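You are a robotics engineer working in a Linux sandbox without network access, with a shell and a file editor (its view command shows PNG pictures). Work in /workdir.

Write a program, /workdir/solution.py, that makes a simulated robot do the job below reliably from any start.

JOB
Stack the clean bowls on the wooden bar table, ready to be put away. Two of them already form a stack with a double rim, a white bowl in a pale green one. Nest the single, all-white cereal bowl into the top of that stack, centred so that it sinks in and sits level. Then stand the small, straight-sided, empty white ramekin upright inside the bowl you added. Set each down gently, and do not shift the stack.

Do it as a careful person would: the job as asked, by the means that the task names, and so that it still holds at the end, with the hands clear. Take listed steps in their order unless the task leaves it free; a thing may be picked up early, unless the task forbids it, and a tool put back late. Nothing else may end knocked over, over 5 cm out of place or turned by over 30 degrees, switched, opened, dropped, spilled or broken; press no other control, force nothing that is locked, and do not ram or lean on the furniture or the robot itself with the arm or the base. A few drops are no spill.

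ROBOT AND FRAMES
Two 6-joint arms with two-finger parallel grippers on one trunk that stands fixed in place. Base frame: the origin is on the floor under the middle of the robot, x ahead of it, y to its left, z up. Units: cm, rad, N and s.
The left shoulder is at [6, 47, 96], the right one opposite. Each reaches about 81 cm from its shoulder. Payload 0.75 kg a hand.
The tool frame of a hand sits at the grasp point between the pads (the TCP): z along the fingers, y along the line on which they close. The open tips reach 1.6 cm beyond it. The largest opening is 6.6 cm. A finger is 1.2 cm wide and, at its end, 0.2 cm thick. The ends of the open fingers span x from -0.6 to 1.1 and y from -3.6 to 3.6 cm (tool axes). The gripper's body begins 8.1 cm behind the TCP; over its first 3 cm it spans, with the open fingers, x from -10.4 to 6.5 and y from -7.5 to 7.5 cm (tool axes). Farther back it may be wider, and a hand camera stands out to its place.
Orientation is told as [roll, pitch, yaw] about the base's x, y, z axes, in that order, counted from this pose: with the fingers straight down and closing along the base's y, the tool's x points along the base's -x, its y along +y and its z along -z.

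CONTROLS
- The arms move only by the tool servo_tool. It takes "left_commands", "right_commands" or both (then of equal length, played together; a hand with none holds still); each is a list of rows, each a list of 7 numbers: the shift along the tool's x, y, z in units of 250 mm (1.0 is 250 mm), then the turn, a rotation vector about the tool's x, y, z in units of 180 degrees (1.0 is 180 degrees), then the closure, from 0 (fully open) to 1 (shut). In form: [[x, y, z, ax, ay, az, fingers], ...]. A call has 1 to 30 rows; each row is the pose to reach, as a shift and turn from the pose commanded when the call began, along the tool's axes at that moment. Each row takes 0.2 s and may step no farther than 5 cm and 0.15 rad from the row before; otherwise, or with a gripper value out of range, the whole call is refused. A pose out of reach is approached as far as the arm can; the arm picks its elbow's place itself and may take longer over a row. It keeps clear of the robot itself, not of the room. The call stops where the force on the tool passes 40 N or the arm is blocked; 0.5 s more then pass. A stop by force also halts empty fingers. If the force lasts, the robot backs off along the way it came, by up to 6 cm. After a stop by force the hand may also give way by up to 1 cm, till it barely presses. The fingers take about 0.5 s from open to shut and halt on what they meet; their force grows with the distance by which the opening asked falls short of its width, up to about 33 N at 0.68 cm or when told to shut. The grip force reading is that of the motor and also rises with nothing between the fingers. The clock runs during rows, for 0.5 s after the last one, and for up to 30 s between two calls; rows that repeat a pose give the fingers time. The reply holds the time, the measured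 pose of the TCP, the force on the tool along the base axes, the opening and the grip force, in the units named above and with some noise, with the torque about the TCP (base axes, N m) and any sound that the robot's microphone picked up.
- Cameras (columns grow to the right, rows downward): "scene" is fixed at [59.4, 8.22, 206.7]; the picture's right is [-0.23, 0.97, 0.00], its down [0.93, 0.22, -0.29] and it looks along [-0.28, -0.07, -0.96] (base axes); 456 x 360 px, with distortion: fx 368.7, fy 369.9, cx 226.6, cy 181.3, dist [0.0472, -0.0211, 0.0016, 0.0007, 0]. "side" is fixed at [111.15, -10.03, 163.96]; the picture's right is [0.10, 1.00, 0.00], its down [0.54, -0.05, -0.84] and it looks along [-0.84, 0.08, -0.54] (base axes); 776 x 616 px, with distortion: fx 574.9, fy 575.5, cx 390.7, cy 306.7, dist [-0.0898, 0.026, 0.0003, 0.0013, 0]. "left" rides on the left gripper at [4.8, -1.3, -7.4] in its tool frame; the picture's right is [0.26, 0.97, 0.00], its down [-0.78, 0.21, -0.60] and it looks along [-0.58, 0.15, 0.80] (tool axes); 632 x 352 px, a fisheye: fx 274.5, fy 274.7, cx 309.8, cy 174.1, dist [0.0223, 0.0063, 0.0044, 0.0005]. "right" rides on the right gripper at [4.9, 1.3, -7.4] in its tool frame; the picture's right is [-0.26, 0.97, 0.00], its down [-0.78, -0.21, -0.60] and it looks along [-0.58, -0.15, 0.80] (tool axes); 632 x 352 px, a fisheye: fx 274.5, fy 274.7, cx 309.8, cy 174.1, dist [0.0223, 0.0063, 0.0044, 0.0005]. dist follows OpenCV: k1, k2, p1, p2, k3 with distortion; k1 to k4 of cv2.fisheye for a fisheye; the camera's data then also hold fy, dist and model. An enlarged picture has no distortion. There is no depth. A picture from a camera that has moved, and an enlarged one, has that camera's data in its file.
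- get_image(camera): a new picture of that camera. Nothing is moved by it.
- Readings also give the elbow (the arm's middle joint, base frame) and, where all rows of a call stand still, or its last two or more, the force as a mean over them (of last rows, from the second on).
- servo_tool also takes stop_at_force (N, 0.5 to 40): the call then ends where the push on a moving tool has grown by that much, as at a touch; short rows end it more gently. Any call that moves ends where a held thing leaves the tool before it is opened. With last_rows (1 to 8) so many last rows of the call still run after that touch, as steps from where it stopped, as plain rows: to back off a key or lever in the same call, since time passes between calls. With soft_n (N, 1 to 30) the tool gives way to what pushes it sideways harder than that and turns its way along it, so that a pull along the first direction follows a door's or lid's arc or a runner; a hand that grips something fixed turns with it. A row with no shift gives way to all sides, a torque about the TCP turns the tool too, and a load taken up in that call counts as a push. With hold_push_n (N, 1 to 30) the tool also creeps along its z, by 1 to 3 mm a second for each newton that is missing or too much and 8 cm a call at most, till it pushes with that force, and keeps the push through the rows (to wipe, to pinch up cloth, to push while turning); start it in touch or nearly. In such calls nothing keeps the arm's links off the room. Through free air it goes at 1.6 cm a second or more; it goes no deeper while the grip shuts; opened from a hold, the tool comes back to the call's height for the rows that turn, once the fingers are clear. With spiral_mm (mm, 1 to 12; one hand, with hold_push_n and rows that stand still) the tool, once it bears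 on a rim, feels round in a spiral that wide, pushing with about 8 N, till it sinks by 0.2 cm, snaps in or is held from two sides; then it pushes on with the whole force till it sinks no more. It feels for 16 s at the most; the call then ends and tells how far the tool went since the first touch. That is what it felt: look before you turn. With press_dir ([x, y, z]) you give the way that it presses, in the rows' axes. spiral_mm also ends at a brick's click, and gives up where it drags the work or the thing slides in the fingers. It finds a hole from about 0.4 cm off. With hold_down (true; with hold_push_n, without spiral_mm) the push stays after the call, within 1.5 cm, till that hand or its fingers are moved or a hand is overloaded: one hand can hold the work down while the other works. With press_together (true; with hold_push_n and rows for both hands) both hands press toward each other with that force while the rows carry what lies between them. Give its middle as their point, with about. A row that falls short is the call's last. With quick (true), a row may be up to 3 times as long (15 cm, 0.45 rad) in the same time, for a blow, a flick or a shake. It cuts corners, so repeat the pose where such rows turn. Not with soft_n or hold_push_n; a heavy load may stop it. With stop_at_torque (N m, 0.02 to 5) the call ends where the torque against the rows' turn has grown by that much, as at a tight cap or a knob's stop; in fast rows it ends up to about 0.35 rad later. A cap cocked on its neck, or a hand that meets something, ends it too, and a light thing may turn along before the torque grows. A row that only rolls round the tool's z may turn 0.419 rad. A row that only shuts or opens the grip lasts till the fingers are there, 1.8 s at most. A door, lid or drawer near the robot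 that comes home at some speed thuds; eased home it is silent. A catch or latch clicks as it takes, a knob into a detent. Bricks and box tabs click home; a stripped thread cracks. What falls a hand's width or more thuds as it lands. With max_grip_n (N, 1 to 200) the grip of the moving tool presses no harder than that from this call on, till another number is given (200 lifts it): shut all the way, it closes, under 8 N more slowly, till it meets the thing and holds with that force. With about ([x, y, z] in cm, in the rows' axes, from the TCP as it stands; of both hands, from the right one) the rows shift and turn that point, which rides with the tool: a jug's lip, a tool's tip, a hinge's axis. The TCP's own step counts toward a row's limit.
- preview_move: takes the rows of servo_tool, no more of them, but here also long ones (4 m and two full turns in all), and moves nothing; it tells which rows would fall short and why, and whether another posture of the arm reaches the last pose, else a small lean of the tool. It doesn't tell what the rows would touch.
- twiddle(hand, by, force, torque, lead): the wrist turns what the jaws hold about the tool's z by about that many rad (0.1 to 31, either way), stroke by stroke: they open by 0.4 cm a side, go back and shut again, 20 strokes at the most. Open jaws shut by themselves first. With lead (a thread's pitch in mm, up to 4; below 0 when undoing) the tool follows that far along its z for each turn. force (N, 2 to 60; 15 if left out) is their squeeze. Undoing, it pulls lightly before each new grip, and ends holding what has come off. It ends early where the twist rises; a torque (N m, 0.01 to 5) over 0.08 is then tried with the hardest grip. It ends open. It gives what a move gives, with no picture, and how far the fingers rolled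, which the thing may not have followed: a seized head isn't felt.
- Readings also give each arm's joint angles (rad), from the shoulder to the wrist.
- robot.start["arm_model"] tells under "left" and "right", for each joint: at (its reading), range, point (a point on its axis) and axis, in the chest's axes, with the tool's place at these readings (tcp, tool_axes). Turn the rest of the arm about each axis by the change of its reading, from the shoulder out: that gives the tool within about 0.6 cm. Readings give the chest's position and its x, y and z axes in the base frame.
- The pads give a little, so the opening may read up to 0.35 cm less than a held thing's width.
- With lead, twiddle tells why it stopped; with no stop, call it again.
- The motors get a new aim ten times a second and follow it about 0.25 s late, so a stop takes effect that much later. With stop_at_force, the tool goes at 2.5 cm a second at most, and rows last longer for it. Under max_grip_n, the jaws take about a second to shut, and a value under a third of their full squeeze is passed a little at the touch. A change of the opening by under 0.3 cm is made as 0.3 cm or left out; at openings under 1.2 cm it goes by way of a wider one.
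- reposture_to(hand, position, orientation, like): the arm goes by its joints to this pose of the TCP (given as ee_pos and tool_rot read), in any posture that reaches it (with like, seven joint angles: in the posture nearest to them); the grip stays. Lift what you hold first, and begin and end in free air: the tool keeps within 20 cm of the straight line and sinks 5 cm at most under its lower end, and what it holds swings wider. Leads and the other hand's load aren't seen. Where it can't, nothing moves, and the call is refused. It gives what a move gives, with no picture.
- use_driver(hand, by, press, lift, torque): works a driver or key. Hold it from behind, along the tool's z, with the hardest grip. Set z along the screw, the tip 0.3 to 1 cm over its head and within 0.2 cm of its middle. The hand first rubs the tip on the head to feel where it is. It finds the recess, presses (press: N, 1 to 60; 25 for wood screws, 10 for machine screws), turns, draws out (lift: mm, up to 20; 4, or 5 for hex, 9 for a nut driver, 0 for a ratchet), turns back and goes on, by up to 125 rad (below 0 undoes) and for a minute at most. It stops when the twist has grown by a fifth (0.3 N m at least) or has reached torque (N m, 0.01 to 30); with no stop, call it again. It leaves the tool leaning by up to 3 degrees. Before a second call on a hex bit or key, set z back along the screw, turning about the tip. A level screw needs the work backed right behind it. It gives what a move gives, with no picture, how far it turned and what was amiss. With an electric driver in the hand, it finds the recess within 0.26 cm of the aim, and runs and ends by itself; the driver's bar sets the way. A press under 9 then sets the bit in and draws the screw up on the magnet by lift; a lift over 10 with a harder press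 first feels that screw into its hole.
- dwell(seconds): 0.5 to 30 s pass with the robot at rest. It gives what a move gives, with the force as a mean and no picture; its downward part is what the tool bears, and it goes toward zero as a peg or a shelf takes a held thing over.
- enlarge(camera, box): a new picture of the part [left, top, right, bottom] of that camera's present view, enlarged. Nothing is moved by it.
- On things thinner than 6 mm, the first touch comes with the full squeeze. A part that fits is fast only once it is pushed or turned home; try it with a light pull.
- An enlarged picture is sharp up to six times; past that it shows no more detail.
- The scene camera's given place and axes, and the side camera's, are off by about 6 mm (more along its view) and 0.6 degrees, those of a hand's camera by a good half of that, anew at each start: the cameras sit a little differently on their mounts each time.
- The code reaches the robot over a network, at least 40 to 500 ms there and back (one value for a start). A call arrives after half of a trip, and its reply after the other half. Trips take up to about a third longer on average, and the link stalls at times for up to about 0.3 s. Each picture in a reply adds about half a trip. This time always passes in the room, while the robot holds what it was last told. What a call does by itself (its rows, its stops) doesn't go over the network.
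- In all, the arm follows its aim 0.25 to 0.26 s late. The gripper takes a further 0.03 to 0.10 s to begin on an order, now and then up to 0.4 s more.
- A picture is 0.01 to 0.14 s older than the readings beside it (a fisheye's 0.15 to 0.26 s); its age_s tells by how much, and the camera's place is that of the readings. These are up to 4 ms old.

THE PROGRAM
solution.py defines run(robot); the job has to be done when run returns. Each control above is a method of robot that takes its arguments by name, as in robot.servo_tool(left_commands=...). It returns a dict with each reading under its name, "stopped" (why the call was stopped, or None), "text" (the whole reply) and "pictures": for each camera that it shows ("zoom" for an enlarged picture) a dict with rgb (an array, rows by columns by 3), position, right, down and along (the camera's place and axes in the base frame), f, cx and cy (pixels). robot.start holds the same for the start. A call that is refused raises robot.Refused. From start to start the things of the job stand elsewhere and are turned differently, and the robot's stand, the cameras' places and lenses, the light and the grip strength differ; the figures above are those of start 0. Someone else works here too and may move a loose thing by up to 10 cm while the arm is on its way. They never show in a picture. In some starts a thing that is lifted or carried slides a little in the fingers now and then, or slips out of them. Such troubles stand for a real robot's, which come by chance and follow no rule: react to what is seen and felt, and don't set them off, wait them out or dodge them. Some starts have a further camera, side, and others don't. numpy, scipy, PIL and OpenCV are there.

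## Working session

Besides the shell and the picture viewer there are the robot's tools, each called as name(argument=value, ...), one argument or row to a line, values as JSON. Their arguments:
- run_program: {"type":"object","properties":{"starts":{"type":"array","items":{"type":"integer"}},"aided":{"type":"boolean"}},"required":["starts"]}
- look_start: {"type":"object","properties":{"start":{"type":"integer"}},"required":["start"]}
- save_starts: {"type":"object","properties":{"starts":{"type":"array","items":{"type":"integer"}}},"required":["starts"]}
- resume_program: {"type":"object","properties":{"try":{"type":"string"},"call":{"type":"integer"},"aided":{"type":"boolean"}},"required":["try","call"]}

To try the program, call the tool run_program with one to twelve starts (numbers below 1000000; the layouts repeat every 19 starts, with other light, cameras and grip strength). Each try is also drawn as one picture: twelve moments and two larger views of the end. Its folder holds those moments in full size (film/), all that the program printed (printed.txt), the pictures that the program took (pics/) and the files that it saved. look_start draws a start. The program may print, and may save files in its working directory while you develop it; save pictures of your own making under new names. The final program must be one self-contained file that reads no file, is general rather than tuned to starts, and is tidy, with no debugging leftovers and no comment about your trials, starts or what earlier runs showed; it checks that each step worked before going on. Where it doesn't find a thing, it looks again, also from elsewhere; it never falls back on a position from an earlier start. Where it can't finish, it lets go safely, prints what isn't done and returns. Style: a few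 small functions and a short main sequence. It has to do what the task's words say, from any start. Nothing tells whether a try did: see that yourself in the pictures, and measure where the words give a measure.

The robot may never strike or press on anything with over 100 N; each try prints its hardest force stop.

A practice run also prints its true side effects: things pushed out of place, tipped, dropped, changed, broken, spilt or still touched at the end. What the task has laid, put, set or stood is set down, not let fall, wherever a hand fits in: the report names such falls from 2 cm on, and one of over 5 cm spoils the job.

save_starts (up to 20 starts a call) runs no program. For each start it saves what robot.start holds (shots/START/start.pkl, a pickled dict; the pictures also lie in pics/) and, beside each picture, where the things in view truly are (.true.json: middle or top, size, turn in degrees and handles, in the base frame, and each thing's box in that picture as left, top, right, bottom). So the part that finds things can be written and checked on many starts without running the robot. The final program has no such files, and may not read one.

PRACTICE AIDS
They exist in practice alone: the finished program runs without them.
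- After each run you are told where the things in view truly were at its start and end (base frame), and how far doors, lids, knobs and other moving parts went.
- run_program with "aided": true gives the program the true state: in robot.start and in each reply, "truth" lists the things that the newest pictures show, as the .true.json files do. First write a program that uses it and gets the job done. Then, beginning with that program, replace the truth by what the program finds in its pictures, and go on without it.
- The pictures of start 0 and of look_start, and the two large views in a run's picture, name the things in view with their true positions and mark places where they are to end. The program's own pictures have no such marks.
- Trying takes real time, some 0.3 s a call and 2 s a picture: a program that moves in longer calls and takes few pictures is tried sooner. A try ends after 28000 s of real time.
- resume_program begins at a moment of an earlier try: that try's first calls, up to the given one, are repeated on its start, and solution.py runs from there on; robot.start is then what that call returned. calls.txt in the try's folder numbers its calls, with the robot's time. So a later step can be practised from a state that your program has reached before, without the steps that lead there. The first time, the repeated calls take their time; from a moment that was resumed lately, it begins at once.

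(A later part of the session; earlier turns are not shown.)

```bash
cd /workdir/dev; cat motion.py; cat wrap.py; cat exp_yaw.py; ls ../runs
```

```text
class Lookout:
    """A camera that stands still, and the correction to its given pose."""

    def __init__(self, robot, camera, doubt):
        self.robot, self.camera, self.doubt = robot, camera, doubt
        self.offset, self.turned = np.zeros(3), np.eye(3)
        self.whole = None

    def trued(self, picture):
        view = View(picture)
        view.position, view.axes = view.position + self.offset, view.axes @ self.turned
        return view

    def look(self):
        self.whole = self.robot.get_image(camera=self.camera)["pictures"][self.camera]
        return self.trued(self.whole)

    def close_up(self, centre, radius):
        view = self.trued(self.whole)
        size = np.array(view.grey.shape[::-1])
        half = min(radius * view.scale(centre), size.min() / 2)
        middle = np.clip(view.pixels(centre), half, size - half)
        box = np.r_[middle - half, middle + half].round().astype(int).tolist()
        return self.trued(self.robot.enlarge(camera=self.camera, box=box)["pictures"]["zoom"])

    def true_up(self, rims):
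        """Make this camera agree with the known rims, and exactly so at the stack."""
        view = self.look()
        outline = np.vstack([rim.centre + rim_outline(v.edges[:1]) for v, rim in rims.items()])
        moved, self.turned, _ = fit_outline([view], outline, view.position, 2.5, [self.doubt] * 3)
        self.offset = -moved @ self.turned
        stack = rims[STACK]
        seen, share = fit_rim([self.close_up(stack.centre, 10)], STACK, stack, 1.2, 0)
        self.offset += stack.centre - seen.centre
        return share > 0.4


class Watch:
    """Keeps track of the vessels' rims with the fixed cameras and that of the resting hand."""

    def __init__(self, robot, arm):
        self.lookouts = [Lookout(robot, camera, 0) for camera in ("scene", "side")
                         if camera in robot.start["pictures"]]
        self.rims = {}
        with suppress(Trouble):
            self.survey()
        arm.move(POST, orientation(POST_TURN))
        self.lookouts.append(Lookout(robot, arm.side, 0.13))
        self.survey()
        self.lookouts = [lookout for lookout in self.lookouts if lookout.true_up(self.rims)]
        if not self.lookouts:
            raise Trouble("no camera has a clear view of the stack")

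    def survey(self):
        for vessel in (STACK, BOWL, RAMEKIN):
            if vessel not in self.rims:
                place = self.search(vessel).centre
                self.rims[vessel] = Rim(np.r_[place[:2], TABLE + vessel.height], UP)

    def search(self, vessel):
        """Look for the vessel all over the table, with one camera after another."""
        others = [rim for other, rim in self.rims.items() if other is not vessel]
        for lookout in self.lookouts:
            for place in circles(lookout.look(), vessel, 4):
                if all(gap(place, rim.centre) > 9 for rim in others):
                    view = lookout.close_up(place, vessel.edges[0] + 3)
                    rim, share = fit_rim([view], vessel, Rim(place, UP), 2.0, 0.02)
                    if share > 0.6:
                        return rim
        raise Trouble(f"the {vessel.name} is not to be seen")

    def sees(self, vessel, guess, shift=1.2, lean=0.08):
        """Whether the vessel is near the guess; if so, its rim is noted."""
        radius = vessel.edges[0] + shift + 1.5
        views = [lookout.close_up(guess.centre, radius) for lookout in self.lookouts]
        rim, share = fit_rim(views, vessel, guess, shift, lean)
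        if share > 0.25:
            self.rims[vessel] = rim
        return share > 0.25

    def seat(self, vessel):
        """Where the middle of the vessel's rim is to end."""
        base, height = SEATS[vessel]
        return self.rims[base].centre + height * UP

    def locate(self, vessel):
        """Find the vessel anew, in its seat or else on the table."""
        seat = self.seat(vessel)
        if not self.sees(vessel, Rim(seat + UP, UP), 2.0, 0.25) or self.rims[vessel].centre[2] < seat[2] - 0.6:
            self.rims[vessel] = self.search(vessel)

    def seated(self, vessel, slack):
        rim, seat = self.rims[vessel], self.seat(vessel)
        return gap(rim.centre, seat) < 1.2 and abs(rim.centre[2] - seat[2]) < slack and tilt(rim) < slack / 6


# ---------------------------------------------------------------- moving

class Arm:
    def __init__(self, robot, side):
        self.robot, self.side = robot, side
        self.shoulder = np.add(robot.start["chest position"], robot.start["arm_model"][side]["point"][1])
        self.closure, self.held = 0.0, None
        self.read(robot.start)
        self.home = self.source = self.position, self.axes
        camera = View(robot.start["pictures"][side])
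        self.eye, self.gaze = (camera.position - self.position) @ self.axes, camera.axes @ self.axes
        self.trust = 0.6

    def read(self, reply):
        self.position = np.array(reply[self.side + "_ee_pos"], float)
        self.axes = orientation(reply[self.side + "_tool_rot"])
        self.width, self.force = reply[self.side + "_width"], reply[self.side + "_ft_force"]

    def play(self, rows):
        try:
            reply = self.robot.servo_tool(**{self.side + "_commands": np.array(rows).tolist()})
        except self.robot.Refused as refusal:
            raise Trouble(f"a move was refused: {refusal}") from refusal
        self.read(reply)
        if reply["stopped"]:
            raise Trouble(f"a move was stopped: {reply['stopped']}")

    def within_reach(self, position, axes):
        """The axes, leant toward the shoulder as far as it takes to get to the position."""
        hinge = unit(np.cross(UP, self.shoulder - position))
        for angle in np.arange(0, 0.9, 0.01):
            leant = turn(hinge * angle) @ axes
            if np.linalg.norm(position - HAND * leant[:, 2] - self.shoulder) < REACH:
                break
        return leant

    def move(self, position, axes=None, pace=3.0):
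        """Go straight to the pose, by about pace a row, easing in and out."""
        axes = self.within_reach(position, self.axes if axes is None else axes)
        shift = (position - self.position) @ self.axes
        spin = Rotation.from_matrix(self.axes.T @ axes).as_rotvec()
        count = min(29, 2 + int(max(np.linalg.norm(shift) / pace, np.linalg.norm(spin) / 0.11)))
        parts = np.r_[1:count + 1, count] / count
        parts -= np.sin(2 * np.pi * parts) / 20
        self.play([[*shift * part / 25, *spin * part / np.pi, self.closure] for part in parts])

    def jaws(self, *widths):
        closures = 1 - np.array(widths) / OPEN
        self.closure = closures[-1]
        self.play([[0] * 6 + [closure] for closure in closures])

    def holding(self):
        return self.closure == 1 and self.width > 0.15

    def view(self):
        """A picture from the hand's camera, whose place is trued on the open fingers."""
        view = View(self.robot.get_image(camera=self.side)["pictures"][self.side])
        view.position, view.axes = self.position + self.axes @ self.eye, self.gaze @ self.axes.T
        fingers = self.position + finger_outline() @ self.axes.T
        shift, _, share = fit_outline([view], fingers, self.position, 1.3)
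        if share > self.trust:
            self.eye, self.trust = self.eye - shift @ self.axes, share
            view.position -= shift
        return view

    def lower(self, depth):
        """Sink in small steps by that depth, or till the hand or its load bears on something."""
        start, friction = self.position[2], -np.inf
        for _ in range(20):
            height = self.position[2]
            if start - height > depth - 0.1:
                return
            self.move(self.position - 0.22 * UP)
            if start - self.position[2] < 0.6:
                friction = max(friction, self.force[2])
            if height - self.position[2] < 0.12 and self.force[2] > min(friction + 2.5, 20):
                break
        self.move(self.position + 0.25 * UP)


def grip_pose(arm, vessel, rim, swing):
    """The pose that takes the vessel by its wall, swung so far round from the handiest place."""
    grip = GRIPS[vessel]
    aside = 0.9 * np.arctan2(HAND * np.sin(grip.lean), grip.radius)
    out = turn(UP * (aside + swing)) @ unit((arm.shoulder - rim.centre) * [1, 1, 0])
    upright = turn_between(UP, rim.normal) @ np.column_stack([np.cross(UP, out), out, -UP])
    axes = upright @ turn([grip.slope, 0, 0]) @ turn([0, grip.lean, 0])
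    return rim.centre + grip.radius * upright[:, 1] + axes @ [-0.3, 0, grip.depth - 1.6], axes


def choose_swing(arm, vessel, rims):
    """The place on the rim that is easy to reach and keeps the hand off the other things."""
    def cost(swing):
        position, axes = grip_pose(arm, vessel, rims[vessel], swing)
        leant = arm.within_reach(position, axes)
        corners = position + np.vstack([HAND_CORNERS, HAND_CORNERS * [1, -1, 1]]) @ leant.T
        room = min(max(gap(corner, rim.centre) - other.edges[0], corner[2] - rim.centre[2])
                   for corner in corners for other, rim in rims.items() if other is not vessel)
        room = min(room, corners[:, 2].min() - TABLE + 1)
        return 0.3 * abs(swing) + np.linalg.norm(leant - axes) + max(0, 2.5 - room)

    return min(np.radians(np.arange(-60, GRIPS[vessel].most_swing + 1, 10)), key=cost)


# ---------------------------------------------------------------- the job

def observe(arm, watch, vessel, shift=1.5, lean=0.1):
    """See where the held vessel is, and note how it sits in the hand."""
    guess = Rim(arm.position + arm.axes @ arm.held.centre, arm.axes @ arm.held.normal)
    if not arm.holding():
        raise Trouble(f"the {vessel.name} is not in the hand")
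    if not (watch.sees(vessel, guess, shift, lean) or watch.sees(vessel, guess, 4, 0.4)):
        raise Trouble(f"the held {vessel.name} is not to be seen")
    rim = watch.rims[vessel]
    arm.held = Rim((rim.centre - arm.position) @ arm.axes, rim.normal @ arm.axes)
    return rim


def take(arm, watch, vessel):
    """Shut the fingers on the wall between them and lift the vessel a little."""
    arm.jaws(*np.linspace(arm.width, 0, 4)[1:], 0)
    arm.source = arm.position, arm.axes
    arm.move(arm.position + 3 * UP, pace=0.7)
    observe(arm, watch, vessel, 3.5, 0.2)


def pick(arm, watch, vessel):
    """Steer the fingers over the vessel's wall by the hand's camera, and take it."""
    rim, swing = watch.rims[vessel], choose_swing(arm, vessel, watch.rims)
    position, axes = grip_pose(arm, vessel, rim, swing)
    arm.move(position - 10 * axes[:, 2] * [1, 1, 0] + 12 * UP, axes)
    for step in range(9):
        rim, share = fit_rim([arm.view()], vessel, rim, *((1.8, 0.06) if step else (5, 0.15)))
        if share < 0.3:
            raise Trouble(f"the {vessel.name} is no longer where it was")
        position, axes = grip_pose(arm, vessel, rim, swing)
        height = (arm.position - position) @ rim.normal
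        aside = gap(arm.position - height * rim.normal, position)
        if step == 1 and gap(rim.centre, watch.seat(vessel)) < 5:
            arm.jaws(2.8)
        if step == 0:
            arm.move(position + 4.5 * unit(rim.normal - axes[:, 2]), axes, pace=1.5)
        elif aside > 0.55 or not -0.3 < height < 2:
            arm.move(position + 1.3 * rim.normal, axes, pace=1.5)
        elif height > 0.2:
            arm.lower(height)
        else:
            arm.held = Rim((rim.centre - position) @ axes, rim.normal @ axes)
            return take(arm, watch, vessel)
    raise Trouble(f"the fingers could not be set on the {vessel.name}")


def bring(arm, vessel, goal, swing=0.0):
    """Move the held vessel so that its rim lies level round the goal."""
    _, axes = grip_pose(arm, vessel, Rim(goal, UP), swing)
    axes = turn_between(axes @ arm.held.normal, UP) @ axes
    arm.move(goal - axes @ arm.held.centre, axes, pace=1.3)


def carry(arm, watch, vessel):
    """Raise the vessel beside what it goes into, and bring it over that."""
    base = SEATS[vessel][0]
    for _ in range(3):
        over = watch.rims[base].centre + (vessel.height + 2.2) * UP
        away = (watch.rims[vessel].centre - over) * [1, 1, 0]
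        bring(arm, vessel, over + unit(away) * min(np.linalg.norm(away), 15))
        observe(arm, watch, vessel, 2.5, 0.15)
        bring(arm, vessel, over)
        observe(arm, watch, vessel, 2.5, 0.15)
        if watch.sees(base, watch.rims[base], 0.6, 0.01):
            return
        bring(arm, vessel, over + 15 * unit((arm.shoulder - over) * [1, 1, 0]))
        observe(arm, watch, vessel, 2.5, 0.15)
        watch.rims[base] = watch.search(base)
    raise Trouble(f"the {base.name} keeps eluding the cameras")


def centre(arm, watch, vessel, swing):
    """Hold the vessel level and centred, a little above its seat."""
    goal = watch.seat(vessel) + 2.2 * UP
    bring(arm, vessel, goal + 2 * UP, swing)
    for _ in range(7):
        rim = observe(arm, watch, vessel)
        miss = goal - rim.centre
        if abs(miss[2]) > 0.7 or tilt(rim) > 0.045:
            bring(arm, vessel, goal, swing)
        elif gap(goal, rim.centre) > 0.13:
            arm.move(arm.position + miss * [1, 1, 0])
        else:
            return
    if gap(goal, rim.centre) > 0.5:
        raise Trouble(f"the {vessel.name} could not be centred")


def set_down(arm, watch, vessel):
    """Lower the vessel into its seat. While it sits high or askew, turn it a little and retry."""
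    for swing in np.radians([0, -9, -18, 9, -4.5]):
        if not arm.holding():
            take(arm, watch, vessel)
        centre(arm, watch, vessel, swing)
        arm.lower(3.2)
        if observe(arm, watch, vessel).centre[2] < watch.seat(vessel)[2] + 1.3:
            arm.jaws(0.8, 1.4)
            if watch.sees(vessel, watch.rims[vessel]) and watch.seated(vessel, 0.4):
                return


def withdraw(arm):
    """Put back whatever is still held, let go, and take the hand home."""
    if arm.holding():
        position, axes = arm.source
        height = max(arm.position[2], TABLE + 16)
        for place in (np.r_[arm.position[:2], height], np.r_[position[:2], height], position + 2 * UP):
            with suppress(Trouble):
                arm.move(place, axes, pace=1.3)
        with suppress(Trouble):
            arm.lower(3.5)
    with suppress(Trouble):
        arm.jaws(max(1.4, min(arm.width, OPEN)))
        arm.move(arm.position - 5 * arm.axes[:, 2], pace=1.0)
    with suppress(Trouble):
        inward = 8 * unit((arm.shoulder - arm.position) * [1, 1, 0])
        arm.move(arm.position + inward + max(0, TABLE + 19 - arm.position[2]) * UP)
        arm.jaws(OPEN)
        arm.move(*arm.home)


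def add(arm, watch, vessel):
    """Put the vessel in its seat, and see with the hand away that it sits there."""
    for _ in range(6):
        try:
            pick(arm, watch, vessel)
            carry(arm, watch, vessel)
            set_down(arm, watch, vessel)
        except Trouble as trouble:
            print(f"Looking again: {trouble}.")
        withdraw(arm)
        watch.locate(vessel)
        if watch.seated(vessel, 1.1):
            return
    raise Trouble(f"the {vessel.name} could not be seated")


def run(robot):
    left, right = Arm(robot, "left"), Arm(robot, "right")
    to_do = [BOWL, RAMEKIN]
    try:
        watch = Watch(robot, right)
        while to_do:
            add(left, watch, to_do[0])
            to_do.pop(0)
        print("The bowl is nested in the stack, and the ramekin stands in it.")
    except Trouble as trouble:
        print(f"Not put in place: the {' and the '.join(v.name for v in to_do)}; {trouble}.")
    with suppress(Trouble):
        right.move(*right.home)


# ======== debugging wrapper
import pickle as _pk, traceback as _tb, inspect as _ins, builtins as _bi
np.set_printoptions(precision=2, suppress=True, linewidth=250)
_LOG = []; _STATE = {'truth': None, 'n': 0, 'nudge': ''}; _TXT = []
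_NOSIDE = False
def _p(*a): _TXT.append(' '.join(map(str, a)))
def print(*a): _p('>>>', *a); _bi.print(*a)
class _Proxy:
    def __init__(s, robot):
        s._r = robot; s.start = dict(robot.start); s.Refused = robot.Refused
        if _NOSIDE: s.start['pictures'] = {k: v for k, v in s.start['pictures'].items() if k != 'side'}
    def __getattr__(s, name):
        f = getattr(s._r, name)
        def call(**kw):
            r = f(**kw); _STATE['n'] += 1
            for p in r.get('pictures', {}).values(): p['call'] = _STATE['n']; p['cam'] = kw.get('camera'); p['truth'] = r.get('truth')
            if name == 'servo_tool':
                h = 'left' if 'left_commands' in kw else 'right'; rows = kw[h + '_commands']
                who = [fr.function for fr in _ins.stack()[1:5] if fr.function not in ('play', 'move', 'jaws', 'bring')][0]
                _p(f"#{_STATE['n']} t{r['time']} {who} n{len(rows)} d{np.array(rows[-1][:3])*25} r{np.linalg.norm(rows[-1][3:6])*180:.0f} p{r[h+'_ee_pos']} F{r[h+'_ft_force']} w{r[h+'_width']} g{r[h+'_finger_force']} q6 {r[h+'_joint angles'][-1]}", r['stopped'] or '', *[l for l in r['text'].split('\n') if 'sound' in l or 'hear' in l or 'short' in l])
            _LOG.append(('call', name, kw, {k: v for k, v in r.items() if k != 'pictures'}))
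            return r
        return call
def _true(vessel, views, at):
    want = {'bowl': 'cereal bowl', 'stack': 'sage bowl', 'ramekin': 'ramekin'}[vessel.name]
    c = [th for v in views for th in v.lens.get('truth') or [] if th['name'] == want and 'centre' in th]
    sage = [th for v in views for th in v.lens.get('truth') or [] if th['name'] == 'sage bowl']
    if vessel.name == 'bowl' and sage: c = [th for th in c if not (gap(np.array(th['centre']), np.array(sage[0]['centre'])) < 1.5 and th['centre'][2] < sage[0]['centre'][2])]
    return (c[0] if c else None), (sage[0] if sage else None)
def _pack(views): return [({**v.lens, 'rgb': cv2.imencode('.jpg', v.lens['rgb'], [1, 97])[1]}, v.position.copy(), v.axes.copy()) for v in views]
def _shares(views, outline):
    out = []
    for v in views:
        pixel, bright, there = v.edges(outline, 2)
        out.append(float((there & (abs(((v.pixels(outline[:, 0]) - pixel) * bright).sum(1)) < 1.2)).mean()))
    return np.array(out)
_fit_rim = fit_rim
def fit_rim(views, vessel, guess, shift, lean):
    rim, share = _fit_rim(views, vessel, guess, shift, lean)
    th, sage = _true(vessel, views, rim.centre); mid = rim.centre - rim.normal * (2.12 if vessel.name == 'ramekin' else 3.1)
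    who = [fr.function for fr in _ins.stack()[1:5] if fr.function not in ('sees', 'observe')][0]
    each = _shares(views, rim.centre + rim_outline(vessel.edges) @ turn_between(UP, rim.normal).T)
    _p(f"  fit[{who}] {vessel.name} {','.join(v.lens.get('cam')[:2] for v in views)}#{views[-1].lens.get('call')} c{rim.centre} n{rim.normal[:2]} dg{np.linalg.norm(rim.centre - guess.centre):.1f} share {share:.2f} {each}",
          f"| true {th['centre']} t{th['tilt']} y{th['yaw']} err {mid - th['centre']}" if th else '', f"sage {sage['centre']} y{sage['yaw']}" if sage and who in ('set_down', 'locate') else '')
    _LOG.append(('fit', who, vessel.name, _pack(views), tuple(guess), shift, lean, tuple(rim), share, th))
    return rim, share
_fit_outline = fit_outline
def fit_outline(views, outline, origin, shift, spin=(0, 0, 0)):
    out = _fit_outline(views, outline, origin, shift, spin)
    who = _ins.stack()[1].function
    if who != 'fit_rim': _p(f"  outline[{who}] {views[0].lens.get('cam')} shift{out[0]} turn{np.degrees(Rotation.from_matrix(out[1]).as_rotvec())} share {out[2]:.2f}")
    return out
_choose = choose_swing
def choose_swing(arm, vessel, rims):
    s = _choose(arm, vessel, rims); p, a = grip_pose(arm, vessel, rims[vessel], s)
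    _p(f"  swing {np.degrees(s):.0f} pitch {np.degrees(Rotation.from_matrix(a.T @ arm.within_reach(p, a)).magnitude()):.0f}")
    return s
_run = run
def run(robot):
    try: _run(_Proxy(robot))
    except Exception: print(_tb.format_exc())
    finally:
        _pk.dump(_LOG, open('log.pkl', 'wb')); open('trace.txt', 'w').write('\n'.join(_TXT) + '\n')
import numpy as np, cv2, pickle, time
from scipy.spatial.transform import Rotation as Rot
np.set_printoptions(precision=2, suppress=True, linewidth=160)
R0=np.diag([-1.,1,-1])
UP=np.array([0,0,1.])
def unit(v): v=np.asarray(v,float); return v/np.linalg.norm(v)
def pose(r,h): return np.array(r[h+'_ee_pos'],float), Rot.from_euler('xyz',r[h+'_tool_rot']).as_matrix()@R0
LOG=[]
def log(tag,r):
    LOG.append((tag,r)); return r
def dump():
    pickle.dump(LOG,open('log.pkl','wb'))
class Arm:
    def __init__(s,robot,h):
        s.robot=robot; s.h=h; s.r=robot.start; s.grip=1-robot.start[h+'_width']/6.6; s.grip=min(1,max(0,s.grip))
    @property
    def p(s): return pose(s.r,s.h)[0]
    @property
    def R(s): return pose(s.r,s.h)[1]
    def rows(s,rows,tag='',**kw):
        t=time.time()
        s.r=log(tag,s.robot.servo_tool(**{s.h+'_commands':[list(map(float,x)) for x in rows]},**kw))
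        r=s.r;h=s.h
        print(tag,'t',r['time'],'p',r[h+'_ee_pos'],'rot',r[h+'_tool_rot'],'F',r[h+'_ft_force'],'T',r[h+'_wrist_torque'],'w',r[h+'_width'],r[h+'_finger_force'],'stop',r['stopped'],list(r.get('pictures',{})))
        return s.r
    def go(s,p,R=None,step=3.0,tag='go',hold=1,**kw):
        p0,Rc=pose(s.r,s.h)
        if R is None: R=Rc
        d=Rc.T@(np.asarray(p,float)-p0); w=Rot.from_matrix(Rc.T@R).as_rotvec()
        n=int(min(30-hold,max(1,np.ceil(np.linalg.norm(d)/step),np.ceil(np.linalg.norm(w)/0.12))))
        rows=[list(d*k/n/25)+list(w*k/n/np.pi)+[s.grip] for k in range(1,n+1)]
        rows+=[rows[-1]]*hold
        r=s.rows(rows,tag,**kw)
        print('   err',s.p-p, np.degrees(Rot.from_matrix(s.R@R.T).as_rotvec()))
        return r
    def jaws(s,g,n=2,**kw):
        s.grip=g
        return s.rows([[0]*6+[g]]*n,'jaws',**kw)
def rimframe(az,tilt,flip=1):
    # az: unit horizontal vector from bowl centre to grasp point
    z=-az*np.sin(tilt)-UP*np.cos(tilt)
    y=flip*(az*np.cos(tilt)-UP*np.sin(tilt))
    return np.column_stack([np.cross(y,z),y,z])
def project(cam,P):
    P=np.asarray(P,float)
    q=(P-cam['position'])@np.array([cam['right'],cam['down'],cam['along']]).T
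    x,y,z=q[...,0],q[...,1],q[...,2]
    k=cam.get('dist'); m=cam.get('model')
    if m=='fisheye':
        r=np.hypot(x,y)+1e-9; t=np.arctan2(r,z)
        s=t*(1+k[0]*t**2+k[1]*t**4+k[2]*t**6+k[3]*t**8)/r
        a,b=x*s,y*s
    else:
        a,b=x/z,y/z
        if k is not None:
            r2=a*a+b*b; s=1+k[0]*r2+k[1]*r2**2+k[4]*r2**3
            a,b=a*s+2*k[2]*a*b+k[3]*(r2+2*a*a), b*s+k[2]*(r2+2*b*b)+2*k[3]*a*b
    return np.stack([cam['f']*a+cam['cx'],cam.get('fy',cam['f'])*b+cam['cy']],-1)
def zoom(robot,name,c,rad,tag='zoom'):
    cam=robot.start['pictures'][name]
    u=project(cam,c); s=rad*cam['f']/np.linalg.norm(cam['position']-c)
    H,W=cam['rgb'].shape[:2]
    box=[int(max(0,u[0]-s)),int(max(0,u[1]-s)),int(min(W,u[0]+s)),int(min(H,u[1]+s))]
    return log(tag+'_'+name,robot.enlarge(camera=name,box=box))
def truth(r):
    T={}
    th=r['truth']
    if isinstance(th,dict): th=th.get('things',th)
    return th
def run(robot):
    class A(Arm):
        def __init__(s): s.robot=robot; s.h='left'; s.r=robot.start; s.grip=1.0
        def rows(s,rows,tag='',**kw):
            s.r=robot.servo_tool(left_commands=[list(map(float,x)) for x in rows],**kw); return s.r
        def go(s,p,R=None,n=4):
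            p0,Rc=pose(s.r,s.h); R=Rc if R is None else R
            d=Rc.T@(np.asarray(p,float)-p0); w=Rot.from_matrix(Rc.T@R).as_rotvec()
            f=(1-np.cos(np.pi*np.r_[1:n+1,n]/n))/2
            return s.rows([list(d*k/25)+list(w*k/np.pi)+[1] for k in f])
    L=A()
    def T():
        r=L.r
        if not r.get('truth'): r=robot.get_image(camera='side')
        t=r['truth']; return t[0],[x for x in t if x['name']=='sage bowl'][0]
    def show(tag):
        b,s=T(); print(tag,'z',round(L.p[2],2),'F',L.r['left_ft_force'],'bowl',b['centre'],b['yaw'],b['tilt'],'sage',s['centre'],s['yaw'],s['tilt'],L.r['stopped'] or '')
    robot.get_image(camera='side'); L.go(L.p); show('start')
    for it in range(2):
        b,s=T(); c=np.array(b['centre'])
        Q=Rot.from_rotvec(UP*np.radians(YAW-b['yaw'])).as_matrix()
        off=L.R@[0.95,-6.44,3.0]
        L.go(L.p+off-Q@off+[51,17,107-.5*it]-c,Q@L.R,n=10); show('turned')
    for k in range(8):
        z=T()[0]['centre'][2]
        L.go(L.p-[0,0,.25],n=2); show('  nudge')
        if k>1 and z-T()[0]['centre'][2]<.05: break
    for w in(.7,1.1,1.5):
        L.rows([[0]*6+[1-w/6.6]]); show(f'open {w} {L.r["left_width"]}')
    L.rows([[0,0,-k/25,0,0,0,1-1.5/6.6] for k in(.3,1,2,3,4)]); show('out')
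002_start0
003_start0
004_start0
005_start0
006_start0
007_start0
009_start0
010_start10
010_start11
010_start13
010_start2
```

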